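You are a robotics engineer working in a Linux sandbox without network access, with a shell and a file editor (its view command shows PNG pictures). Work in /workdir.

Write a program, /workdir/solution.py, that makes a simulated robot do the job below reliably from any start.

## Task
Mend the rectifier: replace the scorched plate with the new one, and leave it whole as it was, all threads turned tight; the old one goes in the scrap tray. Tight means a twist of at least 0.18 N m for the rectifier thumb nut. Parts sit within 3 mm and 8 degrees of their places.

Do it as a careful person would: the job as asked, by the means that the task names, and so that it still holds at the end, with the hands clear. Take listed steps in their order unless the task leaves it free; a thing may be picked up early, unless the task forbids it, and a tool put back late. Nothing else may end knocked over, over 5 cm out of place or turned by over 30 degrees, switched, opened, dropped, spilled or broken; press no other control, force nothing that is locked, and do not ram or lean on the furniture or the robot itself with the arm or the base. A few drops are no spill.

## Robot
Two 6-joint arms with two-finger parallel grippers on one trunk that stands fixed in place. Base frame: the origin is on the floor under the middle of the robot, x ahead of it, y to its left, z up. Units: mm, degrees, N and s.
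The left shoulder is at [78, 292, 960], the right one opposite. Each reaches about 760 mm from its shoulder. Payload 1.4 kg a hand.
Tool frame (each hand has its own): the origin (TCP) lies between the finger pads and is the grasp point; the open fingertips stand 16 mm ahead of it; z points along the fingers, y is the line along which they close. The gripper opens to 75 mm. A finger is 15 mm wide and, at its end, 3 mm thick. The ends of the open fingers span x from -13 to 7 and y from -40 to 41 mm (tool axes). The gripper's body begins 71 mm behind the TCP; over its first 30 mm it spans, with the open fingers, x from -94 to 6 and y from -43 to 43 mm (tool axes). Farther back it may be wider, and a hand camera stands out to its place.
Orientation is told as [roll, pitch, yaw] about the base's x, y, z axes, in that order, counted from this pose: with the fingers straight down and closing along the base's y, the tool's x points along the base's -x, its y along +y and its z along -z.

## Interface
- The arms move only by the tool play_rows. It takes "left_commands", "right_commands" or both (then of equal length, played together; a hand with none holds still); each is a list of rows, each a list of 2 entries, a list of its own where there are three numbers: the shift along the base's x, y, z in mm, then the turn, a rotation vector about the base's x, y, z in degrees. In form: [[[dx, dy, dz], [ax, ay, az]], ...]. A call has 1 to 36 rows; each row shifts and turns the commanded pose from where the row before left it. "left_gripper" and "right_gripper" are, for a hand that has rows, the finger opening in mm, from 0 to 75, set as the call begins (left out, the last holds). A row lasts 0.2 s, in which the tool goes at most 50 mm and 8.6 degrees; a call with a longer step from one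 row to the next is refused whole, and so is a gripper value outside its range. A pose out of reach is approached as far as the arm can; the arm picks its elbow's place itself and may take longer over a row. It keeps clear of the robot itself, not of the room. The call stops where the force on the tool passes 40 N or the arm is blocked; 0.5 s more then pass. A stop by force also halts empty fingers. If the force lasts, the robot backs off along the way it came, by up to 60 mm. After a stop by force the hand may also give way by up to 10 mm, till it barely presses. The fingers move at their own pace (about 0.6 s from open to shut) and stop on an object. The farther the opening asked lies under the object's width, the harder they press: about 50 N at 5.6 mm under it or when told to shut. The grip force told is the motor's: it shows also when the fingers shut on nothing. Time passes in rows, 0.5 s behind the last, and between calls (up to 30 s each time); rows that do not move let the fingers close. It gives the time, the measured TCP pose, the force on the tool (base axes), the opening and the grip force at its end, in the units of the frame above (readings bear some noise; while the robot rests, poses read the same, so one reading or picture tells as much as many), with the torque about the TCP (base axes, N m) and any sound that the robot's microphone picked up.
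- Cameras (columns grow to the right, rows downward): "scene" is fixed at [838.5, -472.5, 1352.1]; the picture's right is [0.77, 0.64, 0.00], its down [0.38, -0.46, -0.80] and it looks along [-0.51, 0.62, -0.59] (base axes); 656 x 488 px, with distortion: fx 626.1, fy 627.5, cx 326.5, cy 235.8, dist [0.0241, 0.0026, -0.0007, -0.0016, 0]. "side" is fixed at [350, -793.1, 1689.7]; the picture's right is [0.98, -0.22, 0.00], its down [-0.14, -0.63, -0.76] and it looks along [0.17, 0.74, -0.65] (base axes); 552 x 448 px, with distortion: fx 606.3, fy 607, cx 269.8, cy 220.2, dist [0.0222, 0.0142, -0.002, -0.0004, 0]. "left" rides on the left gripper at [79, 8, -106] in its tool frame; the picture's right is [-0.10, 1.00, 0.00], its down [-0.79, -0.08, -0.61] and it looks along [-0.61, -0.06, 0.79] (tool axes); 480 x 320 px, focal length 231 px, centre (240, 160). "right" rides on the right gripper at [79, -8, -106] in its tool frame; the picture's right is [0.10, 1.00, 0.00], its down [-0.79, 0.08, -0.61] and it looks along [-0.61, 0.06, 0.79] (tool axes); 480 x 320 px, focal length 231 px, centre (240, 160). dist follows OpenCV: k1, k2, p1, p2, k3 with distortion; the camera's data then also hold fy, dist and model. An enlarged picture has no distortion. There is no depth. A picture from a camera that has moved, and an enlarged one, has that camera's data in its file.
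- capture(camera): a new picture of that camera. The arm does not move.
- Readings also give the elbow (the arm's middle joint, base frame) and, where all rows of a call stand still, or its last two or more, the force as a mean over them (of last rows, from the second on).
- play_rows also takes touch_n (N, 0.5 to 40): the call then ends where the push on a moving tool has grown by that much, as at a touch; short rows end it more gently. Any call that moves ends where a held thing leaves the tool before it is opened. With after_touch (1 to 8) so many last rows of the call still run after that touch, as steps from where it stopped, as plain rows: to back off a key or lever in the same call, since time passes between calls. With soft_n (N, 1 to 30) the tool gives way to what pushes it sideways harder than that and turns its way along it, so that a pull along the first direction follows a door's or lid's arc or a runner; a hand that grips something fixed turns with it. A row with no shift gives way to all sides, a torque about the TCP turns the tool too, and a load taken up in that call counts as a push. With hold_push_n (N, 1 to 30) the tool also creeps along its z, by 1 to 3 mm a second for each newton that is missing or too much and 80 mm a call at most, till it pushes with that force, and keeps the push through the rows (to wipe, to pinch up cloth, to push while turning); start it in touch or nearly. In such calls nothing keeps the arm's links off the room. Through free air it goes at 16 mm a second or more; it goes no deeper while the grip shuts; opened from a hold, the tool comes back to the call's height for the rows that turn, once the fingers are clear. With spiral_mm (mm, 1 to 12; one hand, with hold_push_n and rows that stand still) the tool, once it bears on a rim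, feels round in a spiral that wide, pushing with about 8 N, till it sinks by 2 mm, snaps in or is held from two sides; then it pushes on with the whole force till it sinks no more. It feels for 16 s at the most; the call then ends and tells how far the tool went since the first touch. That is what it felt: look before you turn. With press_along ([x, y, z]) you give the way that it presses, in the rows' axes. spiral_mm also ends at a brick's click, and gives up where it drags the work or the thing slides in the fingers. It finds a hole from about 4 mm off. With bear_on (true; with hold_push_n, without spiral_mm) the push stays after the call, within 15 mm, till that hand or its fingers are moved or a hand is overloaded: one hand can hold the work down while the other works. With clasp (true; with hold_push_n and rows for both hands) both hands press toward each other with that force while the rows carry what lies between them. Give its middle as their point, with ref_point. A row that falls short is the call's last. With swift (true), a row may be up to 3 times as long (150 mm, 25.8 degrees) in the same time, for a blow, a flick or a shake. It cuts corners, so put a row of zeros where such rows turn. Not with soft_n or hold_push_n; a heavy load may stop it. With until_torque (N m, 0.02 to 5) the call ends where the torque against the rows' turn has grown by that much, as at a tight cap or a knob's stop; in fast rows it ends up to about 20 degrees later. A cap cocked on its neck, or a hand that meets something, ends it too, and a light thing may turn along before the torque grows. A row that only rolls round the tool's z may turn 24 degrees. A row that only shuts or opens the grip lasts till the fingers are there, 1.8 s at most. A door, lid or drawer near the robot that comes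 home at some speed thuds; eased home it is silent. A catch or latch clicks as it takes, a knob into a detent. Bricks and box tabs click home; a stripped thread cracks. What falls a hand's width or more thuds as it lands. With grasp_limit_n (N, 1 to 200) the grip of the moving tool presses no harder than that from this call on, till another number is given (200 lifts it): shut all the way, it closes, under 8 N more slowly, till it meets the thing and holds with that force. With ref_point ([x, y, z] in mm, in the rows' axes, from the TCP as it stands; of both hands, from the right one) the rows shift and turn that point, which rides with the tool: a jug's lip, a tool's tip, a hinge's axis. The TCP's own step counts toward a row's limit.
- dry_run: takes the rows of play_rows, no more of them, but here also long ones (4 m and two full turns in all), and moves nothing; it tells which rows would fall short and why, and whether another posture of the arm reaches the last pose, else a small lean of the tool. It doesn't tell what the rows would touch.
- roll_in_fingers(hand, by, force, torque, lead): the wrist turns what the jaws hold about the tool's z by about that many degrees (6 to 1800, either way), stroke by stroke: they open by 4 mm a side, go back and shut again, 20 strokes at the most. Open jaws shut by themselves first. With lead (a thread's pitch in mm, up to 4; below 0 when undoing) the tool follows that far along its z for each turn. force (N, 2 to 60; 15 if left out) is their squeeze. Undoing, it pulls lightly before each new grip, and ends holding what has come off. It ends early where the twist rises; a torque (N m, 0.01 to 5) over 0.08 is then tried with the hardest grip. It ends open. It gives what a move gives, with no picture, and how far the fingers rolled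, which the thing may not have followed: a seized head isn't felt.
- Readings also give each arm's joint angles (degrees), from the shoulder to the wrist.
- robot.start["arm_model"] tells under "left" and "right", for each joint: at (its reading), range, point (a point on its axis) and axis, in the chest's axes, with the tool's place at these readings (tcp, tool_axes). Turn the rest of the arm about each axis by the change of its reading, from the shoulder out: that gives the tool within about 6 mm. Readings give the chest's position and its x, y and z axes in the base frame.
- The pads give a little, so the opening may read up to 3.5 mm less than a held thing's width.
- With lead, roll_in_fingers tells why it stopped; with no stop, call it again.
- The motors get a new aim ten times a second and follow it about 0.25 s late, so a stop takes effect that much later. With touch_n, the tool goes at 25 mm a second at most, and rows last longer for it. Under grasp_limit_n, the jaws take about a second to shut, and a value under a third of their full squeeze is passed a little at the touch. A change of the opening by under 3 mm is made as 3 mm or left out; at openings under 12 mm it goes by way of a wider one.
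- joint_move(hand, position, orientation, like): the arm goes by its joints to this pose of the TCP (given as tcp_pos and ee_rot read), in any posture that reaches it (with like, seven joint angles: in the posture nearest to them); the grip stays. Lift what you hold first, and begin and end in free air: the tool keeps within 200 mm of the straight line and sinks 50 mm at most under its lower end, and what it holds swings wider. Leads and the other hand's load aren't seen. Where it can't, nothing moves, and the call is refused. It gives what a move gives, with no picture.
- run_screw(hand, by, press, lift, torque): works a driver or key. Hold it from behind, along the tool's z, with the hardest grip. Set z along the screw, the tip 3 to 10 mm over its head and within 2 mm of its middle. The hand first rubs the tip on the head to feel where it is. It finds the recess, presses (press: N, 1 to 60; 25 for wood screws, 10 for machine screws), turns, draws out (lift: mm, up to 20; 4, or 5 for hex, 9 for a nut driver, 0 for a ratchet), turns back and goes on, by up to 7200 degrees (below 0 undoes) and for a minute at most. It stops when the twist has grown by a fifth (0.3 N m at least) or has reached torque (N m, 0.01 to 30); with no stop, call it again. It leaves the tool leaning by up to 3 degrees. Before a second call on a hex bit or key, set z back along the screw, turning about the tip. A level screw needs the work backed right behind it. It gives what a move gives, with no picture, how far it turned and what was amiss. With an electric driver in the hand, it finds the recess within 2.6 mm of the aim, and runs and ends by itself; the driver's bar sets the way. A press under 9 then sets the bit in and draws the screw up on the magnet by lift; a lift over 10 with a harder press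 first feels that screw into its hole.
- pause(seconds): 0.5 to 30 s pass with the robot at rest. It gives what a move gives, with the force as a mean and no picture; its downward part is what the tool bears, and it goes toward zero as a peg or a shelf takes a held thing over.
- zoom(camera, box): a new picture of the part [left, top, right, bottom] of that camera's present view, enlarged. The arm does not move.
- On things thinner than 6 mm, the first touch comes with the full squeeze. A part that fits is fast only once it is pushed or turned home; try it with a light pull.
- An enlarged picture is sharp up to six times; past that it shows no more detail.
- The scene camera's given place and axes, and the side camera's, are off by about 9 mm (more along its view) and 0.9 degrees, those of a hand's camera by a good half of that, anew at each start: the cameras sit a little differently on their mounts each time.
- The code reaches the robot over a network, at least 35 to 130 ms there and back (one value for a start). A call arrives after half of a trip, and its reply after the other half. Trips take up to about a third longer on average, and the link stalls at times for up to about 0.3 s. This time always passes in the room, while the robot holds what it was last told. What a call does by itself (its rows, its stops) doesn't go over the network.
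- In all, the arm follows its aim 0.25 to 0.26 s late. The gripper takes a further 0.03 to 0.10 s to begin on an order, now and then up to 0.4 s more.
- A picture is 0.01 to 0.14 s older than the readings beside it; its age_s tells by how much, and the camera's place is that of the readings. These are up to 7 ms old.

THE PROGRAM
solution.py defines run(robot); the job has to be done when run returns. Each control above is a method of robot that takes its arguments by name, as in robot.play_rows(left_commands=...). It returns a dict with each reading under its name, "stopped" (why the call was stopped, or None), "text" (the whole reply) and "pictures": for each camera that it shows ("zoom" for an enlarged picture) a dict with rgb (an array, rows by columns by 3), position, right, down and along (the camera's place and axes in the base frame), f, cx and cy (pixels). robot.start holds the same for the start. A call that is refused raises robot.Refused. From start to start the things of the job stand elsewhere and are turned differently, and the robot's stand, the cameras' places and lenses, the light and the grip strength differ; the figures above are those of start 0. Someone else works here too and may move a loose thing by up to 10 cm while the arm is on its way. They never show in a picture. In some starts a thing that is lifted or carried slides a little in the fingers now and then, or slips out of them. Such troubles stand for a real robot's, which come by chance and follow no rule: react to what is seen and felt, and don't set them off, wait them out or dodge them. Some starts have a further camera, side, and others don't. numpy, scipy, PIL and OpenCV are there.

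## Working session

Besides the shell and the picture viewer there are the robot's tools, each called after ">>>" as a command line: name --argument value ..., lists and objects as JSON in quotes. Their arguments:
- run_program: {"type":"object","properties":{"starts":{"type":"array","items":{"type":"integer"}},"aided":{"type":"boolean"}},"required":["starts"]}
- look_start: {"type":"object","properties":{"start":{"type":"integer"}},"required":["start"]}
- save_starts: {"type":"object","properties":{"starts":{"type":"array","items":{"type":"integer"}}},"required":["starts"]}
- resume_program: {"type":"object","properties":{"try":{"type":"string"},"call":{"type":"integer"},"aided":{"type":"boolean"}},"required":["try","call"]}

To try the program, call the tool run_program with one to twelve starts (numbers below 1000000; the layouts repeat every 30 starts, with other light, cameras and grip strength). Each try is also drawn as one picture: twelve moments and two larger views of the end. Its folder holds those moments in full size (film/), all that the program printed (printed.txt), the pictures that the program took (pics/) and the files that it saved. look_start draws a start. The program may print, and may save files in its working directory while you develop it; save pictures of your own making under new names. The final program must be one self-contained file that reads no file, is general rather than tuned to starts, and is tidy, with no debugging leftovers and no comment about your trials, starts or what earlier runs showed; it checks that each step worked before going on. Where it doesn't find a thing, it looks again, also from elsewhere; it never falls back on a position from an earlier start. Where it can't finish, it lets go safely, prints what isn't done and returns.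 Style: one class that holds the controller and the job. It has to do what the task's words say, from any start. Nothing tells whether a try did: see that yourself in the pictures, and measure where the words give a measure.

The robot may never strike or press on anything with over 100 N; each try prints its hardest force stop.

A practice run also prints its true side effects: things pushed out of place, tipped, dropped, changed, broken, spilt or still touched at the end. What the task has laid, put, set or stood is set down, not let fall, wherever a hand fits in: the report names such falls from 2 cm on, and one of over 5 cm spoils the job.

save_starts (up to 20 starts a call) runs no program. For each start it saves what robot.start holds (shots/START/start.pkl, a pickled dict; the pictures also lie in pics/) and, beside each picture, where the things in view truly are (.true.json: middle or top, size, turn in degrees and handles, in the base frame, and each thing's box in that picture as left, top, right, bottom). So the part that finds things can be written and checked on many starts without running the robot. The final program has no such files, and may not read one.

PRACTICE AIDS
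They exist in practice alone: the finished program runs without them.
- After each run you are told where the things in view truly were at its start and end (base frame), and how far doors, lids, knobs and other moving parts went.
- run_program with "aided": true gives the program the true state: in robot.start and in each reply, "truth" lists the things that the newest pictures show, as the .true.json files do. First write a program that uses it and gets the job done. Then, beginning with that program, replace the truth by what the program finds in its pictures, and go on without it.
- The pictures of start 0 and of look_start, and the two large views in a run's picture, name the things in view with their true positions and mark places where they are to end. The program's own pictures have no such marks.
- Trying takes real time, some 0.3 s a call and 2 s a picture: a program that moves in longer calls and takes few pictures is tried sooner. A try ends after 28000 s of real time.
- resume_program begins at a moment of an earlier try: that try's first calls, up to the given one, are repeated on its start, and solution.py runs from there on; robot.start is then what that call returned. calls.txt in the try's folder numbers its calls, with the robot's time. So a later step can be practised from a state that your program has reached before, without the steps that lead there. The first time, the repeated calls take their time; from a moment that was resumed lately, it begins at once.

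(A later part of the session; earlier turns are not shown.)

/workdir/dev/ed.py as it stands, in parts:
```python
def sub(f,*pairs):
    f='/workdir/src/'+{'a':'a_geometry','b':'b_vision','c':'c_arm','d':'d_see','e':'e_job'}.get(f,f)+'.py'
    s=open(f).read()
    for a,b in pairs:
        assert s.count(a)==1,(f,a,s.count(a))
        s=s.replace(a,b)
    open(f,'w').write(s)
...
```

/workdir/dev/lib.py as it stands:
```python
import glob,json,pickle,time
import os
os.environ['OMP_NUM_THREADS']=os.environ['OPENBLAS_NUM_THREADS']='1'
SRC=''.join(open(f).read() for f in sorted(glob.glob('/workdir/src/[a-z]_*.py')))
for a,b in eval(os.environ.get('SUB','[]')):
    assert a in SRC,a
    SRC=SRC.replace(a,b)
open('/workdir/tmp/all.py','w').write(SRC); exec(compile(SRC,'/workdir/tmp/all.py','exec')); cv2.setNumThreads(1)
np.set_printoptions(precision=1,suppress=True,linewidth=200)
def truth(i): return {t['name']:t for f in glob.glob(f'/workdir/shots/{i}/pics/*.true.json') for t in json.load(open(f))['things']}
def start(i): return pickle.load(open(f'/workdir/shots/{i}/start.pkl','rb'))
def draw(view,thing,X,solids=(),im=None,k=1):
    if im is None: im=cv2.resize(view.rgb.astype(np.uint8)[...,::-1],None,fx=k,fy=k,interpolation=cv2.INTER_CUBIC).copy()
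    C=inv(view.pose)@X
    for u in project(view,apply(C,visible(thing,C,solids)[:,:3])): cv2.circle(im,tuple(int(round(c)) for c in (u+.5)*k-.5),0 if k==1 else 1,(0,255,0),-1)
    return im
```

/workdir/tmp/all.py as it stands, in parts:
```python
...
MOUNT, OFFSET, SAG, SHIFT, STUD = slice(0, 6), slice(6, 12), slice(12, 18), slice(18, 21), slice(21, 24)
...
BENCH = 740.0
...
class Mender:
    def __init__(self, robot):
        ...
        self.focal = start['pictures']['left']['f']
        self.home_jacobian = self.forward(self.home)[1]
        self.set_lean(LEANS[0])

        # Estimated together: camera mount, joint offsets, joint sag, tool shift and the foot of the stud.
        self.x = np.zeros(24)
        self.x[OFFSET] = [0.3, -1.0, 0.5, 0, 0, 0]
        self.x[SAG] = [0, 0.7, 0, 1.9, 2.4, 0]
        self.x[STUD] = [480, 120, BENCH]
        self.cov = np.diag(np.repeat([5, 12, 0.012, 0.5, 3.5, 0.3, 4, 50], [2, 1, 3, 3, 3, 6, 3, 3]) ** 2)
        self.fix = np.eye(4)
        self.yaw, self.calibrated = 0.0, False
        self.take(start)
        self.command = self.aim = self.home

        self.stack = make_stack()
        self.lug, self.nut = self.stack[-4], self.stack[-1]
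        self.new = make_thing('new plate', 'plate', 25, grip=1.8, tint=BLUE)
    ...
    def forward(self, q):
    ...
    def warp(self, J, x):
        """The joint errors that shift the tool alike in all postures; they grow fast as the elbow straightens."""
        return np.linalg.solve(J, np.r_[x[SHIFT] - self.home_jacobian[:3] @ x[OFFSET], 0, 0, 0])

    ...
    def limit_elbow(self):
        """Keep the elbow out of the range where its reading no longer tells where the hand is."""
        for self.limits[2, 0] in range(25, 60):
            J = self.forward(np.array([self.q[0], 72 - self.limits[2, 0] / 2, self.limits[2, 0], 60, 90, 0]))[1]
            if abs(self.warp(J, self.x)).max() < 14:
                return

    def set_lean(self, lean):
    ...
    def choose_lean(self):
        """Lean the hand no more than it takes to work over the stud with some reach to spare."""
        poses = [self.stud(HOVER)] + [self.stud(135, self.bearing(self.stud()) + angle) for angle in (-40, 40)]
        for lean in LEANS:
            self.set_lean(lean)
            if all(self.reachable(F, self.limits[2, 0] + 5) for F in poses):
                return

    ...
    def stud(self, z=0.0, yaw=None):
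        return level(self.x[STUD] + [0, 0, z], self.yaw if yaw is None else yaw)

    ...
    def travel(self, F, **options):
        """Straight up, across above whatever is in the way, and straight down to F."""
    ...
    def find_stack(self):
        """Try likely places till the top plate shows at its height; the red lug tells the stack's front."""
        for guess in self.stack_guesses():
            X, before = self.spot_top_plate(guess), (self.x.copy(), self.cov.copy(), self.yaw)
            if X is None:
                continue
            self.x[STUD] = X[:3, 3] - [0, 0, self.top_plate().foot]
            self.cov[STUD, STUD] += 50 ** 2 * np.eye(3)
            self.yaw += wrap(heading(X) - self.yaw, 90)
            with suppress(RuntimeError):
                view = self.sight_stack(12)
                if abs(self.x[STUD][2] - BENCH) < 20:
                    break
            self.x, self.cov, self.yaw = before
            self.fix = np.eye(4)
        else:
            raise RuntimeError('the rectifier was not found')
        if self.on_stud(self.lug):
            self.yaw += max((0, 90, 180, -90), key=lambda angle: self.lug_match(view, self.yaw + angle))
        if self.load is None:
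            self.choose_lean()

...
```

```bash
cd /workdir && cat src/e_job.py
```

```text
    # ---- handling parts

    def holding(self):
        return self.load is not None and -3.7 < self.gap - self.load.width < 1

    def load_height(self):
        if not self.holding():
            raise RuntimeError('the part is not in the fingers')
        return self.above_bench(self.tip() @ self.held)

    def grasp(self, part, X, grip):
        self.fingers(part.shut)
        error = (inv(X @ grip) @ self.tip())[:3, 3]
        self.load, self.held = part, shift(-error[0], 0, -error[2]) @ inv(grip)
        if not self.holding() or abs(error[[0, 2]]).max() > 4.5:
            self.release()
            raise RuntimeError(f'the fingers missed the {part.name}')

    def release(self, gap=None):
        self.fingers(gap or self.load.opening)
        self.load = None

    def lift_off(self):
        """Draw the load straight up off the stud."""
        yaw = heading(self.tip() @ self.held)
        self.glide(self.stud(STUD_TIP + 11, yaw) @ inv(self.held), pace=6)
        self.load_height()

    def take_off(self, part):
        self.part = part
        if part is self.nut:
            self.unscrew()
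        else:
            view = self.over_stack(turn(part.approach) @ part.grip, HOVER - 5, left_gripper=part.opening)
            X = self.see_top_part(view)
            z = self.above_bench(X) if self.hangs(part, X) else part.foot - 0.5
            lie = turn(heading(X) + part.approach) @ part.middle @ roll(part.droop) @ inv(part.middle)
            self.glide(self.stud(z + 14, 0) @ lie @ part.grip, pace=15)
            self.sight_stack()
            X = self.stud(z, 0) @ lie
            self.reach(X @ part.grip, (1.6, 2.0, 1.3))
            self.grasp(part, X, part.grip)
        self.stack.pop()
        part.moved = True
        self.lift_off()

    def way_to_grip(self, part):
        """The part's pose, and a grip and an opening with which the hand gets at it; its usual grip if possible."""
        angles = sorted(range(-180, 180, min(part.period, 180) or 15), key=abs)
        ways = product((0, 12, -10, -18, -25, 25, 36), ((part.opening, 6), (part.width + 11, 2)), angles)
        for tilt, (gap, margin), angle in sorted(ways, key=lambda way: bool(way[0] or way[2] and part.period)):
            spin = part.middle @ turn(angle) @ inv(part.middle)
            X, grip = (part.place, spin @ part.grip) if part.period else (part.place @ spin, part.grip)
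            F = X @ grip @ pitch(tilt)
            if sum(alike(F, failed) for failed in self.tried) > 2 or self.lack(F, margin, -1, [gap], part) > 0:
                continue
            if self.reachable(F) and self.reachable(shift(z=22) @ F):
                self.tried.append(F)
                return X, grip @ pitch(tilt), gap
        self.tried, part.place = [], None
        raise RuntimeError(f'the hand cannot get at the {part.name}')

    def pick_up(self, part):
        """Take a part from the bench; one that can only be had in an awkward grip is first moved to a free spot."""
        for _ in range(8):
            self.part = part
            if part.place is None:
                self.find(part)
            X, grip, gap = self.way_to_grip(part)
            self.travel(shift(z=22) @ X @ grip, left_gripper=gap)
            if not self.see_near(part):
                part.place = None
                continue
            X = part.place if part.period else level(part.place[:3, 3], heading(X))
            if not self.near(shift(z=22) @ X @ grip, (6, 6, 8)):
                continue
            self.reach(shift(z=5) @ X @ grip, (1.6, 2.0, 2.0))
            self.glide(X @ grip, pace=3)
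            self.grasp(part, X, grip)
            part.moved, part.place, self.tried = True, None, []
            if np.allclose(grip, part.grip):
                return
            self.park(part)
        raise RuntimeError(f'the {part.name} does not stay in one place')

    def parking_pose(self, choices):
        """The hand's pose for laying the load on the first free spot, turned like the stack as far as it can be."""
        part, lie = self.load, heading(self.held)
        for (margin, elbow), (spot, room) in choices:
            if room < part.opening / 2 + margin / 3:
                continue
            yaw = self.bearing(spot) + np.clip(wrap(self.yaw - lie - self.bearing(spot)), -95, 95) + lie
            poses = (self.on_bench(spot, yaw - aside) @ inv(self.held @ part.middle) for aside in (0, 12, 24, 36))
            F = next((F for F in poses if self.clear_of_robot(shift(-20) @ F)), None)
            if F is not None and self.lack(F, margin, -1, [part.opening]) <= 0 and self.reachable(F, elbow):
                return shift(z=max(1.0, 2 - self.above_bench(F))) @ F
        raise RuntimeError('there is no room on the bench')

    def plan_parking(self):
        """Give the upper half of the stack a spot each: the handiest ones, or else filling the bench from a corner."""
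        orders = [self.spots] + [sorted(self.spots, key=lambda spot: apart(spot[0], self.stud() @ shift(x, y)))
                                 for y, x in product((-40, -200), (-300, 300))]
        for margins, spots in product(MARGINS, orders):
            try:
                while len(self.stack) > len(self.whole) // 2:
                    part = self.stack.pop()
                    self.load, self.held = part, inv(part.grip)
                    part.place = self.parking_pose(product([margins], spots)) @ self.held
                    part.berth = [(part.place @ part.middle, np.inf)]
                return
            except RuntimeError:
                continue
            finally:
                self.stack, self.load = list(self.whole), None
                for part in self.stack:
                    part.place = None

    def park(self, part):
        F = self.parking_pose([*product(MARGINS[-1:], part.berth), *product(MARGINS, self.spots)])
        self.travel(F)
        if self.load_height() > 7:
            self.spots, part.berth = [spot for spot in self.spots if apart(spot[0], F) > 60], []
            raise RuntimeError('something lies in the way')
        X = self.tip() @ self.held
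        part.place = part.last = self.on_bench(X, heading(X))
        self.release()
        self.glide(shift(z=22) @ self.tip(), pace=12)
        if not self.see_near(part, 12):
            part.place = None
            raise RuntimeError(f'the {part.name} does not lie where it was put')
        self.part = None

    def lower(self, z, yaw, offset=(0, 0), pace=3.0):
        """Lower the load along the stud; tells whether it got there."""
        self.glide(self.stud(z, yaw) @ shift(*offset) @ inv(self.held), pace)
        return self.load_height() < z + 4

    def put_on(self, part):
        for offset in ((0, 0), (0, 0), (1.5, 0), (-1.5, 0), (0, 1.5), (0, -1.5), (3, 0), (-3, 0)):
            self.over_stack(turn(part.approach) @ inv(self.held), STUD_TIP + 13)
            self.see_load()
            yaw = self.yaw + part.approach
            self.settle(self.stud(STUD_TIP + 5, yaw) @ shift(*offset) @ inv(self.held), (1.1, 1.1, 3.5))
            if self.lower(STUD_TIP - 8, yaw, offset):
                break
            self.lift_off()
        else:
            raise RuntimeError(f'the {part.name} does not go onto the stud')
        seat = part.foot + THREAD * (part is self.nut)
        for z in np.linspace(STUD_TIP - 8, seat, 2 + int((STUD_TIP - 8 - seat) / 14))[1:]:
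            if not any(self.lower(z, yaw, offset, 4) for offset in ((0, 0), (2, 0), (0, 2), (-2, 0), (0, -2), (0, 0))):
                raise RuntimeError(f'the {part.name} sticks on the stud')
        self.stack.append(part)
        self.release()
        self.glide(shift(z=16) @ self.tip(), pace=12)
        self.check_seat(part, self.see_top_part(self.sight_stack()))

    def hangs(self, part, X):
        """Whether a part that is seen at X is caught on the stud above its seat."""
        return self.above_bench(X) > part.foot + THREAD * (part is self.nut) + 4 + part.droop / 3

    def check_seat(self, part, X):
        self.part = None
        if self.hangs(part, X) or abs(heading(X @ turn(-self.yaw))) > 4 + part.droop:
            self.askew = part
            raise RuntimeError(f'the {part.name} does not sit right')

    def pose_in_tray(self):
        """Where the fingertips can let the plate go: as low, level and central as reach and the rectifier allow."""
        tray, corners = self.tray.place, list(product((-25, 25), (-25, 25), [4]))
        slopes = ((0, 2), (8, 6), (14, 10), (20, 13), (26, 15), (30, 26), (36, 36))
        for (tilt, height), angle in product(slopes, (0, 10, -10, 20, -20, 30, -30, 45, -45, 60)):
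            places = [level(apply(tray, (x, y, TRAY_FLOOR + height)), self.bearing(tray) + angle) @ pitch(-tilt)
                      for x, y in product(range(-18, 19, 6), repeat=2)]
            poses = [X @ inv(self.held) for X in places if abs(apply(inv(tray) @ X, corners)[:, :2]).max() < 46]
            poses = [F for F in poses if self.lack(F, 6, 0, [58]) <= 0]
            for cost in (lambda F: apart(F @ self.held, tray), self.distance):
                if poses and self.reachable(shift(z=10) @ min(poses, key=cost), 36):
                    return min(poses, key=cost)
        raise RuntimeError('the scrap tray is out of reach')

    def scrap(self, plate):
        for _ in range(5):
            before = self.tray.place
            vantage = shift(z=55) @ self.pose_in_tray() @ shift(-25)
            vantage = shift(z=max(0, self.lack(vantage))) @ vantage
            self.travel(vantage)
            if not self.see_near(self.tray, 40):
                self.find(self.tray)
            elif apart(self.tray.place, before) < 20:
                break
        else:
            raise RuntimeError('the scrap tray does not stay in one place')
        self.see_load()
        self.travel(self.pose_in_tray())
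        self.load_height()
        X = self.tip() @ self.held
        plate.place = plate.last = self.on_bench(X, heading(X)) @ shift(z=TRAY_FLOOR)
        self.release(58)
        self.travel(vantage)
        if not (self.see_near(plate, 30) and self.in_tray(plate)):
            plate.place = None
            raise RuntimeError('the scorched plate does not show in the tray')
        self.part = None

    def in_tray(self, plate):
        return plate.place is not None and abs(inv(self.tray.place) @ plate.place)[:2, 3].max() < 35

    def bring(self, part, deliver):
        """Take a part from wherever it is and deliver it."""
        if self.on_stud(part):
            self.take_off(part)
        else:
            self.pick_up(part)
        deliver(part)
        self.troubles = 0

    def let_go(self):
        """Empty the hand: a part that is off the stud is first laid on the bench."""
        if self.holding() and not self.on_stud(self.load):
            if apart(self.tip(), self.stud()) < 25:
                self.lift_off()
            self.park(self.load)
        elif self.load:
            self.load.last = self.tip()
            self.release()

    def recover(self):
        """After a trouble, empty the hand and find out where the part in work has got to."""
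        self.let_go()
        part = self.part
        if part is None or part.place is not None:
            return
        self.stack = [other for other in self.stack if other is not part]
        self.travel(self.stud(HOVER) @ turn(part.approach) @ part.grip, left_gripper=part.opening)
        X = self.see_on_stud(self.picture(self.stud(part.foot + 20), 50), part)
        if X is None:
            self.over_stack(part.grip, HOVER)
            X = self.see_on_stud(self.picture(self.stud(part.foot + 20), 50), part)
        if X is None:
            self.find(part)
        else:
            self.stack.append(part)
            self.check_seat(part, X)

    # ---- the thumb nut

    def nut_arc(self):
        """The least and the greatest yaw at which the hand can grip the nut, with the elbow well bent if possible."""
        yaws = self.bearing(self.stud()) + np.arange(-65, 66, 5)
        for elbow, least in ((44, 90), (37, 70), (30, 40), (25, 20)):
            arc = [yaw for yaw in yaws if self.reachable(self.stud(130, yaw) @ self.nut.grip, elbow)]
            if arc and arc[-1] - arc[0] > least:
                return arc[0], arc[-1]
        raise RuntimeError('the thumb nut is out of reach')

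    def nut_height(self):
        return self.above_bench(self.see_top_part(self.sight_stack()))

    def swing(self, z, end):
        """Open the fingers and swing them round the nut to this yaw."""
        start, self.load = heading(self.tip()), None
        yaws = start + wrap(end - start) * eased(2 + int(abs(wrap(end - start)) / 18))
        self.follow([self.stud(z, yaw) @ self.nut.grip for yaw in yaws], wait=3, left_gripper=44, swift=True)

    def stroke(self, start, end, z, press, **options):
        """Shut on the nut and turn it, bearing down by press mm so that the block keeps its place."""
        self.reach(self.stud(z, start) @ self.nut.grip, NUT_ROOM)
        yaws = start + (end - start) * eased(2 + int(abs(end - start) / 15))
        frames = [self.stud(z - press, yaw) @ self.nut.grip for yaw in (start, *yaws)]
        self.load, self.held = self.nut, inv(self.nut.grip)
        frames.append(self.stud(z, end) @ self.nut.grip)
        self.follow(frames, wait=3, left_gripper=self.nut.shut, swift=True, **options)
        self.load_height()

    def comes_off(self, z, yaw):
        """Pull lightly at the nut, and farther if it gives; tells whether it follows."""
        before = self.load_height()
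        for pull, rise in ((9, 1.7), (14, 4)):
            self.glide(self.stud(max(z, before) + pull, yaw) @ self.nut.grip, pace=4)
            if self.load_height() < before + rise:
                self.glide(self.stud(z, yaw) @ self.nut.grip, pace=6)
                return False
        return True

    def unscrew(self):
        """Undo the nut and keep hold of it. One that lies at the thread's mouth would jam, so it is turned in first."""
        self.tight, mouth = False, self.nut.foot + THREAD
        z = self.above_bench(self.see_top_part(self.over_stack(self.nut.grip, HOVER - 8, left_gripper=44)))
        low, high = self.nut_arc()
        self.swing(HOVER - 12, high if z > mouth - 1.5 else low)
        if z > mouth - 1.5:
            self.stroke(high, low, z, 2.5, until_torque=0.45)
            self.swing(z, low)
        for k in range(90):
            if k % 3 == 0:
                z = self.nut_height()
            self.stroke(low, high, z, PRESS if k == 0 and z < self.nut.foot + 3 else 0)
            z = min(z + (high - low) / 360, mouth + 1)
            if z > mouth - 2 and self.comes_off(z, high):
                return
            self.swing(z, low)
        raise RuntimeError('the thumb nut does not come off')

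    def twist_on_nut(self):
        lever = (self.tip() @ inv(self.tips) - self.stud())[:3, 3] / 1000
        return self.reply['left_wrist_torque'][2] + np.cross(lever, self.reply['left_contact_force'])[2]

    def tighten(self, z, yaw, end, twists):
        """Turn on step by step, gently and bearing down once the nut resists; tells whether it is well past tight."""
        self.reach(self.stud(z, yaw) @ self.nut.grip, NUT_ROOM)
        self.fingers(self.nut.shut)
        self.load, self.held, tight = self.nut, inv(self.nut.grip), False
        while yaw > end + 3 and not tight:
            step, press = (6, PRESS) if twists[-1] > 0.095 or max(twists[-3:]) > 0.125 else (16, 5)
            frames = [self.stud(z - press, angle) @ self.nut.grip for angle in (yaw, max(yaw - step, end))]
            self.follow(frames[:1] + leg(*frames))
            yaw -= step
            twists.append(self.twist_on_nut())
            tight = twists[-1] > TWIST or np.sum(np.maximum(np.array(twists[-12:]) - 0.15, 0)) > 0.6
        self.load_height()
        self.glide(self.stud(z, heading(self.tip())) @ self.nut.grip, pace=6)
        return tight

    def screw_on(self):
        self.part, twists = self.nut, [0.0]
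        self.over_stack(turn(self.nut.approach) @ self.nut.grip, HOVER - 12, left_gripper=44)
        low, high = self.nut_arc()
        self.swing(HOVER - 16, high)
        for k in range(60):
            if k % 2 == 0:
                z = self.nut_height()
            if z > self.nut.foot + 2.8:
                self.stroke(high, low, z, 2.5, until_torque=0.45)
            elif self.tighten(z, high, low, twists):
                self.release(44)
                self.part, self.tight = None, True
                return
            z = max(z - (high - low) / 360, self.nut.foot)
            self.swing(z, high)
        self.askew = self.nut
        raise RuntimeError('the thumb nut does not get tight')

    # ---- the job

    def look_round(self, views):
        for angle, back, z in views:
            yaw = self.bearing(self.stud()) + angle
            if self.reachable(self.stud(z, yaw) @ shift(-back)):
                self.over_stack(shift(-back), z, yaw, left_gripper=60)

    def calibrate(self):
        """Find the rectifier, and learn where the camera and the fingertips truly are."""
        self.find_stack()
        self.look_round(((40, 25, 175), (-45, 25, 175), (-20, 20, 170)))
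        self.map_bench()
        tried = []
        for spot, room in self.spots:
            F = spot @ shift(-25, 0, 25)
            if room > 50 and all(apart(spot, X) > 25 for X in tried) and self.lack(F) < 0 and self.reachable(F, 40):
                self.travel(F)
                if self.calibrate_fingers():
                    break
                tried.append(spot)
        else:
            raise RuntimeError('the fingertips do not show in the picture')
        self.choose_lean()
        self.look_round(((-20, 10, 155), (45, 5, 150), (-45, 5, 150)))
        self.calibrated = True

    def survey_bench(self):
        self.find(self.tray)
        self.find(self.new)
        self.map_bench()
        self.plan_parking()

    def take_apart(self):
        while self.old is None:
            part = self.part or self.stack[-1]
            if part.shape == 'plate' and not part.tint:
                self.old, self.new.foot, self.whole[len(self.stack) - 1] = part, part.foot, self.new
                part.name = 'scorched plate'
            elif part is self.stack[0]:
                raise RuntimeError('no plate looks scorched')
            else:
                self.bring(part, self.park)

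    def scrap_old_plate(self):
        if not self.in_tray(self.old):
            self.bring(self.old, self.scrap)

    def put_together(self):
        while self.on_stud(self.askew):
            self.bring(self.stack[-1], self.park)
        if self.askew:
            self.askew = None
            self.inspect(5)
        for part in self.whole[len(self.stack):]:
            if part is self.nut:
                self.inspect(5)
            self.bring(part, self.put_on)
        if not self.tight:
            self.screw_on()
        if self.above_bench(self.see_top_part(self.inspect(7.5))) > self.nut.foot + 3:
            self.askew = self.nut
            raise RuntimeError('the thumb nut is not down')

    def inspect(self, limit):
        """Check that plates and lug face the way of the plates that stayed on; returns a picture of the top."""
        top = self.over_stack(self.lug.grip, HOVER)
        view = self.picture(self.stud(80), 58)
        for part in [part for part in self.stack[:-1] if part.period]:
            solids = covering(self.stack, part)
            quality, X, _ = locate(view, part, self.stud(part.foot), 1, (1, 1.5, 0.02), solids=solids)
            error = wrap(heading(X) - self.yaw, part.period) if quality > 0.55 else 0
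            if not part.moved:
                self.yaw += error
            elif abs(error) > limit:
                self.askew = part
                raise RuntimeError(f'the {part.name} has turned on the stud')
        return top

    def withdraw(self):
        self.travel(self.stud(HOVER + 30, self.bearing(self.stud())) @ shift(-130), left_gripper=60)

    def mend(self):
        """Work through the steps; after a trouble, recover and take up the same step again."""
        troubles = (RuntimeError, ValueError, cv2.error, self.robot.Refused)
        steps = [self.clear_right_arm, self.calibrate, self.survey_bench, self.take_apart, self.scrap_old_plate,
                 self.put_together, self.withdraw]
        for _ in range(14):
            try:
                self.recover()
                while steps:
                    steps[0]()
                    steps.pop(0)
                print('The rectifier is mended.')
                return
            except troubles as trouble:
                print(f'Trouble: {trouble}')
                self.troubles += 1
                if self.troubles > 5:
                    break
        for step in (self.let_go, self.withdraw):
            with suppress(*troubles):
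                step()
        print('Not done:', ', '.join(step.__name__.replace('_', ' ') for step in steps))


def run(robot):
    Mender(robot).mend()
```

```bash
cd /workdir && cat tmp/kf.py tmp/t.py dev/h.py mk.sh; ls tmp dev
```

```text
import sys; sys.path.insert(0,'/workdir/dev')
from lib import *
np.set_printoptions(precision=1)
for i in (4,7,10,13,15,20,22,24,28):
    s=start(i); m=Mender(SimpleNamespace(start=s,Refused=KeyError)); D=pickle.load(open(f'/workdir/tmp/cal_{i}.pkl','rb')); m.mount=D[0]['mount']
    S=[d for d in D if d['tag']=='stack']; out=f'{i:2d} '
    for n,d in enumerate([S[k] for k in (9,15,2,7,5,12,0)]):
        m.q=d['q']; X=m.camera(m.q,m.x)@d['seen']
        if n==0: m.x[STUD]=X[:3,3]-[0,0,88]; raw=m.x[STUD]-(d['X'][:3,3]-[0,0,88])
        yaw=heading(X)
        m.learn(lambda x:twist(inv(d['seen'])@inv(m.camera(m.q,x))@level(x[STUD]+[0,0,88],yaw)),np.linalg.inv(d['H'])+np.diag([.9,.9,.9,.005,.005,1])**2)
        if n in(0,6): out+=(f'raw {raw} ' if n==0 else '')+f"stud err {m.x[STUD]-(d['X'][:3,3]-[0,0,88])} lim {m.limits[2,0]} "
    for t in('stack','new'):
        E=np.array([(m.camera(d['q'],m.x)@d['seen']-d['X'])[:3,3] for d in D if d['tag']==t]); out+=f' {t} {E.mean(0)} sd {E.std(0)}'
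    m.yaw=-45; m.choose_lean(); print(out,'off',m.x[OFFSET][3:],'lean',round(np.degrees(np.arcsin(abs(m.tips[0,2])))))
import sys; sys.path.insert(0,'/workdir/dev')
from lib import *
def fake(i,dx=0):
    m=Mender(SimpleNamespace(start=start(i),Refused=KeyError)); T=truth(i); c=T["scorched plate"]["centre"]; m.x[STUD]=[c[0],c[1],740]; m.yaw=-45.
    m.tray.place=level([*T['scrap']['top'][:2],740],T['scrap']['yaw']); m.new.place=level([*T['new plate']['centre'][:2],756],-45); m.x[STUD][0]+=dx; m.tray.place[0,3]+=dx; m.new.place[0,3]+=dx; m.rest=shift(z=-16)@m.new.place; m.rows=0; m.minj4=99; m.nv=0
    def play(cs,**k):
        m.q=m.command=cs[-1]; m.rows+=len(cs); m.minj4=min(m.minj4,min(c[2] for c in cs))
        if 'left_gripper' in k: m.gap=k['left_gripper']
    m.play=play; m.picture=lambda X,h: None; m.sight_stack=lambda *a: None; m.see_on_stud=lambda *a: None
    m.see_on_bench=lambda *a,**k: True; m.see_load=lambda: 0; m.holding=lambda: m.load is not None
    return m
def bb(view,X):
    g=np.arange(-280,281,2.); grid=np.stack(np.meshgrid(g,g),-1); bare=grid[...,1]>-185; m.nv+=1
    for Y,h in ((m.rest,(40,36)),(m.tray.place,(65,60)),(m.stud(),(60,46))):
        P=apply(inv(Y)@X,np.dstack([grid,0*g[:,None]+0*g])); bare&=~((abs(P[...,0])<h[0])&(abs(P[...,1])<h[1]))
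    return grid,bare
import lib; lib.bare_bench=bb
if __name__=='__main__':
  for i in eval(sys.argv[1]):
    m=fake(i,float(sys.argv[2]) if len(sys.argv)>2 else 0); t0=time.time(); out=f'{i:2d} '
    try:
        m.travel(m.stud(155)); m.map_bench(); m.plan_parking(); out+=f'v{m.nv} n{len(m.spots)} '
        X=next(s for s,r in m.spots if r>50 and m.lack(s@shift(-25,0,25))<0 and m.reachable(s@shift(-25,0,25),40)); out+=str((inv(m.stud())@X)[:2,3].round().astype(int))+' | '; parked=[]
        for _ in range(6):
            p=m.stack.pop(); m.load=p; m.held=inv(p.grip); m.travel(m.stud(150)@turn(p.approach)@p.grip); m.park(p); out+=str((inv(m.stud())@p.place@p.middle)[:2,3].round().astype(int)); parked.append(p)
        p=m.stack.pop(); m.load=p; m.held=inv(p.grip); m.travel(m.stud(150)@p.grip); m.minj4=99
        F=m.pose_in_tray(); out+=' tray tilt %.0f z %.0f'%(np.degrees(np.arccos(F[2,2])),F[2,3]-744); m.scrap(p); out+=' j4 %.0f |'%m.minj4
        for p in [m.new]+parked[::-1]:
            X,g,gap=m.way_to_grip(p); out+=' %d%s'%(round(heading(X)+45),'' if np.allclose(g,p.grip) and gap==p.opening else '!'); p.place=None
        a=m.nut_arc(); out+=' arc %.0f'%(a[1]-a[0]); m.withdraw()
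    except RuntimeError as e: out+=' !! '+str(e)
    print(out,'%.0fs'%(time.time()-t0),flush=True)


# ===== dev harness =====
import pickle, functools, os, traceback, time
np.set_printoptions(precision=1, suppress=True, linewidth=220)
class Spy:
    def __init__(s,robot): s.r=robot; s.start=robot.start; s.n=0; s.truth=robot.start.get('truth'); s.Refused=robot.Refused; s.clock=0; s.depth=0
    def __getattr__(s,name):
        def call(**k):
            s.n+=1
            if s.clock>CAP: raise KeyError('cap')
            r=getattr(s.r,name)(**k)
            if r.get('truth'): s.truth=r['truth']
            if 'clock' in r: s.clock=r['clock']
            snd=[l for l in r['text'].split('\n') if 'sound' in l or 'hear' in l]
            if snd or r.get('stopped'): P('!!',name,r.get('stopped'),snd)
            return r
        return call
SPY=None
def P(*a): print(f'{SPY.n:4d} {SPY.clock:6.1f} '+'  '*SPY.depth+' '.join(str(x) for x in a),flush=True)
def fmt(m,a):
    if isinstance(a,SimpleNamespace): return getattr(a,'name','view')
    if isinstance(a,list) and len(a)>4: return '[..]'
    if isinstance(a,np.ndarray) and a.shape==(4,4) and abs(a[:3,3]).max()<60: return f'G{a[:3,3]}y{heading(a):.0f}p{np.degrees(np.arcsin(a[0,2])):.0f}'
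    if isinstance(a,np.ndarray) and a.shape==(4,4):
        X=inv(m.stud())@a; return f'S{X[:3,3]}y{heading(X):.0f}'
    if isinstance(a,(float,np.floating)): return f'{a:.1f}'
    if callable(a): return a.__name__
    if isinstance(a,(tuple,list)): return '('+','.join(fmt(m,b) for b in a[:4])+')'
    return str(a)
def state(m):
    r=m.reply
    return f"tip {fmt(m,m.tip())} gap {m.gap} F {r['left_contact_force']} T {r['left_wrist_torque'][2]}"
def trace(name,enter=True,post=False):
    f=getattr(Mender,name)
    @functools.wraps(f)
    def g(m,*a,**k):
        if name in STEPS: m.step=name
        if name in ('bring','screw_on','take_apart','inspect'): checkpoint(m)
        args=' '.join(fmt(m,x) for x in a)
        if enter: P(name,args); SPY.depth+=1
        try: out=f(m,*a,**k)
        except Exception as e:
            if enter: SPY.depth-=1
            P('XX',name,args,repr(e),state(m))
            if not isinstance(e,RuntimeError): traceback.print_exc(file=__import__('sys').stdout)
            raise
        if enter: SPY.depth-=1
        if post or out is not None: P('<',name,'' if enter else args,'->',fmt(m,out),state(m) if post else '')
        return out
    setattr(Mender,name,g)
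def checkpoint(m):
    d={k:v for k,v in m.__dict__.items() if k not in('robot','reply') and not callable(v)}; d['start']={k:v for k,v in SPY.start.items() if k!='pictures'}; d['start']['pictures']={k:{a:b for a,b in v.items() if a!='rgb'} for k,v in SPY.start['pictures'].items()}
    pickle.dump(d,open(f'ck{SPY.n}.pkl','wb'))
STEPS=['clear_right_arm','calibrate','survey_bench','take_apart','scrap_old_plate','put_together','withdraw']
for n_ in STEPS+['bring','find_stack','find','map_bench','take_off','pick_up','park','put_on','scrap','recover','unscrew','tighten','calibrate_fingers','let_go','screw_on','inspect','look_closely']:
    if hasattr(Mender,n_): trace(n_)
for n_ in ['grasp','lift_off','lower','stroke','comes_off','settle','release','restate_aim']: trace(n_,False,True)
for n_ in ['see_on_stud','nut_arc','way_to_grip','pose_in_tray']: trace(n_,False)
_sl=Mender.see_load
def see_load(m,*a,**k):
    try: return _sl(m,*a,**k)
    finally: t=twist(m.held@m.load.grip); P('load',t[:3],np.degrees(t[3:]),LAST[0])
Mender.see_load=see_load
_ss=Mender.sight_stack
def sight_stack(m,*a,**k):
    x=m.x[STUD].copy(); v=_ss(m,*a,**k); P('stack',m.x[STUD],'d',m.x[STUD]-x,'fix',m.fix[:3,3],f'yaw {m.yaw:.1f}',m.top_plate().tint,LAST[0]); return v
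Mender.sight_stack=sight_stack
_sb=Mender.see_on_bench
def see_on_bench(m,t,*a,**k):
    ok=_sb(m,t,*a,**k); P('bench',t.name,a[1],ok,fmt(m,a[0]),'->',fmt(m,LAST[1]),LAST[0]); return ok
Mender.see_on_bench=see_on_bench
LAST=['',None]
_loc=locate
def locate(view,thing,X,*a,**k):
    q,Y,H=_loc(view,thing,X,*a,**k); LAST[:]=[f'q={q:.2f}',Y]
    if __import__('sys')._getframe(1).f_code.co_name=='inspect': P('insp',thing.name,thing.foot,f'{wrap(heading(Y)-heading(X),thing.period):.1f}',LAST[0])
    return q,Y,H
_tw=Mender.twist_on_nut
def twist_on_nut(m):
    t=_tw(m); P(f'twist {t:.2f} aim {heading(inv(m.stud())@m.tool(m.aim,m.x)@m.tips):.1f} is {heading(inv(m.stud())@m.tip()):.1f}',state(m)); return t
Mender.twist_on_nut=twist_on_nut
_pl=Mender.play
def play(m,cs,**k):
    try: return _pl(m,cs,**k)
    finally:
        with open('plays.txt','a') as f: print(SPY.n,len(cs),m.q.round(1),np.array2string(m.q-m.aim,precision=2),apply(frame(inv(m.stud())[:3,:3]),(m.tool(m.q,m.x)@m.tips-m.tool(m.aim,m.x)@m.tips)[:3,3]),m.gap,m.reply['left_contact_force'],file=f)
Mender.play=play
_pic=Mender.picture
def picture(m,X,half):
    v=_pic(m,X,half); os.makedirs('v',exist_ok=True)
    pickle.dump(dict(jpg=cv2.imencode('.png',v.rgb.astype(np.uint8))[1],f=v.f,centre=v.centre,pose=v.pose,X=X,half=half,tip=m.tip(),stud=m.stud(),held=m.held,load=m.load and m.load.name,gap=m.gap,q=m.q,truth=SPY.truth,stack=[p.name for p in m.stack]),open(f'v/{SPY.n:04d}.pkl','wb'))
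    return v
Mender.picture=picture
def run(robot):
    global SPY
    SPY=Spy(robot)
    try:
        if RESUME:
            d=pickle.load(open('/workdir/runs/'+RESUME[0]+f'/ck{RESUME[1]}.pkl','rb')); SPY.n=RESUME[1]; SPY.start=d.pop('start')
            m=Mender(SPY); m.__dict__.update(d); m.take(robot.start)
            for n in STEPS[:STEPS.index(m.step)]: setattr(m,n,lambda:None)
        else: m=Mender(SPY)
        if 'hook' in globals(): hook(m)
        m.mend()
    except Exception: traceback.print_exc(file=__import__('sys').stdout)
    P('END'); print('='*1300 if PAD else '')
RESUME=None; PAD=False
CAP=1450
#!/bin/bash
# mk.sh [extra python line]
cd /workdir; cat src/[a-z]_*.py dev/h.py > solution.py; [ -n "$1" ] && echo -e "$1" >> solution.py; python -m py_compile solution.py && echo built
dev:
an1.py
an2.py
an3.py
an4.py
an5.py
an6.py
base.py
calib.pkl
core.py
ed.py
ev.py
exp2.py
exp3.py
exp4.py
h.py
kin.py
lay.py
lib.py
lm.py
mont.py
off.py
pm.py
probe_cal.py
probe_err.py
see.py
spy.py
spy2.py
st.py
t1.py
tips.py
top.py
tr.py
tv.py
vis.py
vm.py
x1.py
x2.py
x3.py
x4.py
x5.py
x6.py
x7.py
yw.py

tmp:
a.png
all.py
b.png
c.png
c107.py
cal_10.pkl
cal_13.pkl
cal_15.pkl
cal_20.pkl
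cal_22.pkl
cal_24.pkl
cal_28.pkl
cal_4.pkl
cal_7.pkl
ch.py
ch2.py
co.py
cov.py
d.png
e1.py
e2.py
e3.py
err.py
exp1.py
f.py
final_v6.py
hd.py
hd2.py
kf.py
kf0.pkl
kf1.pkl
kf1.py
kf2.py
lug.py
m.png
mf.py
mf2.py
mf3.py
mf4.py
mv.py
nut_t.py
o1
o1.txt
o12.txt
o2
o2.txt
o22.txt
pc.py
pe.py
pe2.py
pe_12.pkl
pe_22.pkl
pk.py
rch.py
s2.py
sb.py
src_v1
src_v2
src_v3
src_v4
src_v5
src_v6
st.py
t.py
t0.txt
t1.txt
t10.py
t2.py
t3.py
t4.py
t5.py
t6.py
t7.py
t8.py
t9.py
w.py
x_hand.py
x_near.py
```

```bash
cd /workdir && cat dev/ed.py dev/lib.py && cat > tmp/e4.py <<'EOF'
import sys; sys.path.insert(0,'/workdir/dev')
from ed import *
sub('c',("""        for self.limits[2, 0] in range(25, 60):
            J = self.forward(np.array([self.q[0], 72 - self.limits[2, 0] / 2, self.limits[2, 0], 60, 90, 0]))[1]
            if abs(self.warp(J, self.x)).max() < 14:
                return
""","""        for elbow in range(25, 60):
            J = self.forward(np.array([self.q[0], 72 - elbow / 2, elbow, 60, 90, 0]))[1]
            if abs(self.warp(J, self.x)[2]) < 0.35 * elbow:
                break
        self.limits[2, 0] = elbow
"""),("""        self.x[STUD] = [480, 120, BENCH]
""","""        self.x[SHIFT] = [0.5, 0, 4.5]
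        self.x[STUD] = [480, 120, BENCH]
"""))
sub('d',("- BENCH) < 20:","- BENCH) < 28:"))
EOF
python tmp/e4.py && python tmp/kf.py
```

```text
def sub(f,*pairs):
    f='/workdir/src/'+{'a':'a_geometry','b':'b_vision','c':'c_arm','d':'d_see','e':'e_job'}.get(f,f)+'.py'
    s=open(f).read()
    for a,b in pairs:
        assert s.count(a)==1,(f,a,s.count(a))
        s=s.replace(a,b)
    open(f,'w').write(s)
def method(f,name,text):
    import re
    f='/workdir/src/'+{'a':'a_geometry','b':'b_vision','c':'c_arm','d':'d_see','e':'e_job'}.get(f,f)+'.py'
    s=open(f).read()
    m=re.search(r'^( *)def '+name+r'\(.*\n(?:\1 +.*\n|\n(?=\1 +))*',s,re.M); assert m,name
    s=s[:m.start()]+text.lstrip('\n')+s[m.end()+(0 if text else 1):]
    open(f,'w').write(s)
import glob,json,pickle,time
import os
os.environ['OMP_NUM_THREADS']=os.environ['OPENBLAS_NUM_THREADS']='1'
SRC=''.join(open(f).read() for f in sorted(glob.glob('/workdir/src/[a-z]_*.py')))
for a,b in eval(os.environ.get('SUB','[]')):
    assert a in SRC,a
    SRC=SRC.replace(a,b)
open('/workdir/tmp/all.py','w').write(SRC); exec(compile(SRC,'/workdir/tmp/all.py','exec')); cv2.setNumThreads(1)
np.set_printoptions(precision=1,suppress=True,linewidth=200)
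def truth(i): return {t['name']:t for f in glob.glob(f'/workdir/shots/{i}/pics/*.true.json') for t in json.load(open(f))['things']}
def start(i): return pickle.load(open(f'/workdir/shots/{i}/start.pkl','rb'))
def draw(view,thing,X,solids=(),im=None,k=1):
    if im is None: im=cv2.resize(view.rgb.astype(np.uint8)[...,::-1],None,fx=k,fy=k,interpolation=cv2.INTER_CUBIC).copy()
    C=inv(view.pose)@X
    for u in project(view,apply(C,visible(thing,C,solids)[:,:3])): cv2.circle(im,tuple(int(round(c)) for c in (u+.5)*k-.5),0 if k==1 else 1,(0,255,0),-1)
    return im
 4 raw [-7.5 -5.4  3.4] stud err [-5.2  4.1  0.4] lim 37.0 stud err [ 0.8 -2.  -1.9] lim 35.0  stack [ 0.6 -2.2 -1.8] sd [0.6 0.6 0.5] new [-0.7 -2.9 -0.3] sd [0.3 0.9 0.3] off [ 1.6  2.7 -4.2] lean 20
 7 raw [  4.3 -10.2   8.1] stud err [ 2.5  1.9 -0.3] lim 43.0 stud err [-0.4 -1.8  0.9] lim 43.0  stack [-0.5 -2.   1. ] sd [0.4 0.9 0.4] new [-0.4 -2.6  2.1] sd [0.3 0.9 0.3] off [ 3.6  3.1 -2.2] lean 20
10 raw [  2.4 -14.9   7.7] stud err [ 2.7 -6.6  2. ] lim 39.0 stud err [-2.1 -5.   0.7] lim 39.0  stack [-2.4 -5.1  0.9] sd [0.5 0.6 0.5] new [-3.6 -6.3  1.8] sd [0.3 0.9 0.2] off [2.6 3.2 0.5] lean 20
13 raw [-14.5  11.7 -14.8] stud err [-3.3  6.9  4. ] lim 41.0 stud err [1.7 5.  2.6] lim 45.0  stack [1.6 4.9 2.6] sd [0.5 0.7 0.4] new [0.5 5.8 3.4] sd [0.7 0.9 0.2] off [-6.6  0.2 -1.7] lean 20
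15 raw [-17.1   1.8   2.3] stud err [-14.3   4.9   5.4] lim 25.0 stud err [ 1.3 -1.1 -0.8] lim 25.0  stack [ 1.3 -1.4 -0.7] sd [0.4 0.8 0.4] new [ 1.3 -0.3  0.2] sd [0.2 0.6 0.2] off [-0.4  0.7 -2.3] lean 20
20 raw [-4.3  4.6 -2. ] stud err [-2. -3.  5.] lim 31.0 stud err [ 1.1 -0.   0.9] lim 28.0  stack [ 0.9 -0.2  0.9] sd [0.3 0.8 0.4] new [0.9 2.7 2. ] sd [0.5 0.4 0.2] off [-2.7 -1.9  2.5] lean 20
22 raw [-18.8   9.5 -16.9] stud err [-3.1  5.9  5.1] lim 43.0 stud err [1.5 4.2 1.4] lim 48.0  stack [1.3 3.9 1.6] sd [0.4 0.5 0.7] new [-0.4  2.6  1.4] sd [0.4 0.5 0.4] off [-6.8  2.1  0.2] lean 29
24 raw [ 3.  -3.6 -9.3] stud err [  4.3   1.1 -12. ] lim 32.0 stud err [-0.9 -1.4 -5.5] lim 27.0  stack [-1.  -1.5 -5.5] sd [0.7 0.7 0.6] new [-1.1 -0.6 -4. ] sd [0.5 1.1 0.3] off [ 0.2  0.3 -2.9] lean 20
28 raw [ 6.2 -2.3 -0. ] stud err [ 3.8 -2.1 -3.8] lim 28.0 stud err [ 0.7 -1.5  0.6] lim 30.0  stack [ 0.6 -1.7  0.6] sd [0.3 0.9 0.4] new [-0.5 -1.4  1.9] sd [0.2 0.7 0.3] off [ 0.9 -0.5  0.3] lean 20
```

```bash
cd /workdir && python - <<'EOF'
s=open('tmp/t.py').read()
s=s.replace("""    try:
        m.travel(m.stud(155));""","""    try:
        m.x[OFFSET][3]=float(sys.argv[3]) if len(sys.argv)>3 else 0; m.limit_elbow(); m.choose_lean(); out+='lim %d lean %.0f '%(m.limits[2,0],np.degrees(np.arcsin(abs(m.tips[0,2]))))
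        m.travel(m.stud(155));""")
open('tmp/t.py','w').write(s)
EOF
(timeout 550 python tmp/t.py '[22,13,12,21,15,7,0,1,2,3,5,6]' 0 -7 > tmp/o1.txt 2>&1 &) ; timeout 550 python tmp/t.py '[22,13,12,21,15,7,10,0,1,2,3,5]' 0 4 > tmp/o2.txt 2>&1; sleep 20; cat tmp/o1.txt; echo; cat tmp/o2.txt
```

```text
22 lim 46 lean 26 v3 n769 [   0 -120] | [   0 -104][ -40 -104][-88 -88][  40 -128][-144  -96][ -80 -144] tray tilt 8 z 7 j4 45 | 0 0 0 0 0 0 0 arc 100 7s
13 lim 47 lean 20 v3 n873 [   0 -120] | [   0 -104][ 56 -96][ -40 -104][ -80 -104][-136  -96][ 88 -56] tray tilt 14 z 11 j4 50 | 0 0 0 0 0 0 0 arc 130 7s
12 lim 47 lean 35 v3 n724 [-64 -96] | [-64 -88][-104  -80][ -24 -104][-144  -96][  32 -112][ -64 -144] tray tilt 14 z 11 j4 46 | 0 0 0 0 0 0 0 arc 90 8s
21 lim 47 lean 35 v3 n700 [-64 -96] | [-64 -88][-104  -88][ -24 -104][-144  -96][  32 -112][ -64 -144] tray tilt 14 z 11 j4 54 | 0 0 0 0 0 0 0 arc 90 6s
15 lim 47 lean 26 v3 n978 [   0 -120] | [   0 -104][ -40 -104][-88 -88][  40 -104][-144  -96][ -80 -144] tray tilt 26 z 15 j4 46 | 0 0 0 0 0 0 0 arc 100 8s
 7 lim 47 lean 20 v3 n963 [   0 -120] | [   0 -104][ -40 -104][  40 -104][ -80 -104][-136  -96][ 72 -88] tray tilt 20 z 13 j4 46 | 0 0 0 0 0 0 0 arc 130 7s
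 0 lim 47 lean 32 v3 n741 [-48 -96] | [ -32 -104][-80 -80][   8 -104][-120  -96][-176  -96][ -72 -136] tray tilt 14 z 11 j4 48 | 0 0 0 0 0 0 0 arc 100 5s
 1 lim 47 lean 26 v3 n686 [-72 -96] | [ -16 -104][ -56 -104][-96 -80][  24 -104][-152  -96][ -96 -136] tray tilt 8 z 7 j4 46 | 0 0 0 0 0 0 0 arc 105 4s
 2 lim 47 lean 20 v3 n974 [   0 -120] | [   0 -104][ -40 -104][  40 -104][ -80 -104][-136  -96][ 72 -88] tray tilt 26 z 15 j4 46 | 0 0 0 0 0 0 0 arc 130 6s
 3 lim 47 lean 20 v3 n857 [   0 -120] | [   0 -104][ -40 -104][  40 -104][ -80 -104][-136  -96][  72 -112] tray tilt 0 z 4 j4 46 | 0 0 0 0 0 0 0 arc 130 3s
 5 lim 47 lean 20 v3 n815 [   0 -120] | [   0 -104][ -40 -104][  40 -104][ -80 -104][-136  -96][  72 -112] tray tilt 14 z 11 j4 46 | 0 0 0 0 0 0 0 arc 130 5s
 6 lim 47 lean 20 v3 n971 [   0 -120] | [   0 -104][ -40 -104][  40 -104][ -80 -104][-136  -96][ 72 -88] tray tilt 26 z 15 j4 53 | 0 0 0 0 0 0 0 arc 130 6s

22 lim 44 lean 20 v3 n769 [   0 -120] | [   0 -104][ -40 -104][-96 -88][  40 -128][-152  -96][ -80 -144] tray tilt 8 z 7 j4 51 | 0 0 0 0 0 0 0 arc 130 8s
13 lim 44 lean 20 v3 n873 [   0 -120] | [   0 -104][ 56 -96][ -40 -104][ -80 -104][-136  -96][ 88 -56] tray tilt 0 z 4 j4 46 | 0 0 0 0 0 0 0 arc 130 5s
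12 lim 44 lean 20 v3 n724 [-88 -88] | [ -64 -104][-112  -80][ -24 -104][-152  -96][  32 -112][-104 -136] tray tilt 20 z 13 j4 44 | 0 0 0 0 0 0 0 arc 100 6s
21 lim 44 lean 20 v3 n700 [-80 -96] | [ -64 -104][-104  -96][ -24 -104][-144  -96][  32 -112][ -88 -152] tray tilt 14 z 11 j4 43 | 0 0 0 0 0 0 0 arc 100 7s
15 lim 44 lean 20 v3 n978 [   0 -120] | [   0 -104][ -40 -104][-96 -88][  40 -104][-152  -96][ -80 -144] tray tilt 20 z 13 j4 47 | 0 0 0 0 0 0 0 arc 130 7s
 7 lim 44 lean 20 v3 n963 [   0 -120] | [   0 -104][ -40 -104][  40 -104][ -80 -104][-136  -96][ 72 -88] tray tilt 14 z 11 j4 59 | 0 0 0 0 0 0 0 arc 130 5s
10 lim 44 lean 20 v3 n879 [ -16 -120] | [ -16 -104][ -56 -104][-96 -88][  24 -104][-152  -96][ 56 -88] tray tilt 8 z 7 j4 43 | 0 0 -12 0 0 0 0 arc 130 6s
 0 lim 44 lean 20 v3 n741 [ -24 -120] | [ -32 -104][ -72 -104][-112  -80][   8 -104][-168  -96][ 40 -88] tray tilt 14 z 11 j4 45 | 0 0 0 0 0 0 0 arc 130 4s
 1 lim 44 lean 20 v3 n686 [ -16 -120] | [ -16 -104][ -56 -104][-96 -88][  24 -104][-152  -96][ -96 -144] tray tilt 8 z 7 j4 43 | 0 0 0 0 0 0 0 arc 130 4s
 2 lim 44 lean 20 v3 n974 [   0 -120] | [   0 -104][ -40 -104][  40 -104][ -80 -104][-136  -96][ 72 -88] tray tilt 20 z 13 j4 58 | 0 0 0 0 0 0 0 arc 130 5s
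 3 lim 44 lean 20 v3 n857 [   0 -120] | [   0 -104][ -40 -104][  40 -104][ -80 -104][-136  -96][  72 -112] tray tilt 0 z 4 j4 66 | 0 0 0 0 0 0 0 arc 130 3s
 5 lim 44 lean 20 v3 n815 [   0 -120] | [   0 -104][ -40 -104][  40 -104][ -80 -104][-136  -96][  72 -112] tray tilt 8 z 7 j4 50 | 0 0 0 0 0 0 0 arc 130 4s
```

```bash
cd /workdir && ./mk.sh "PAD=True"
```

```text
built
```

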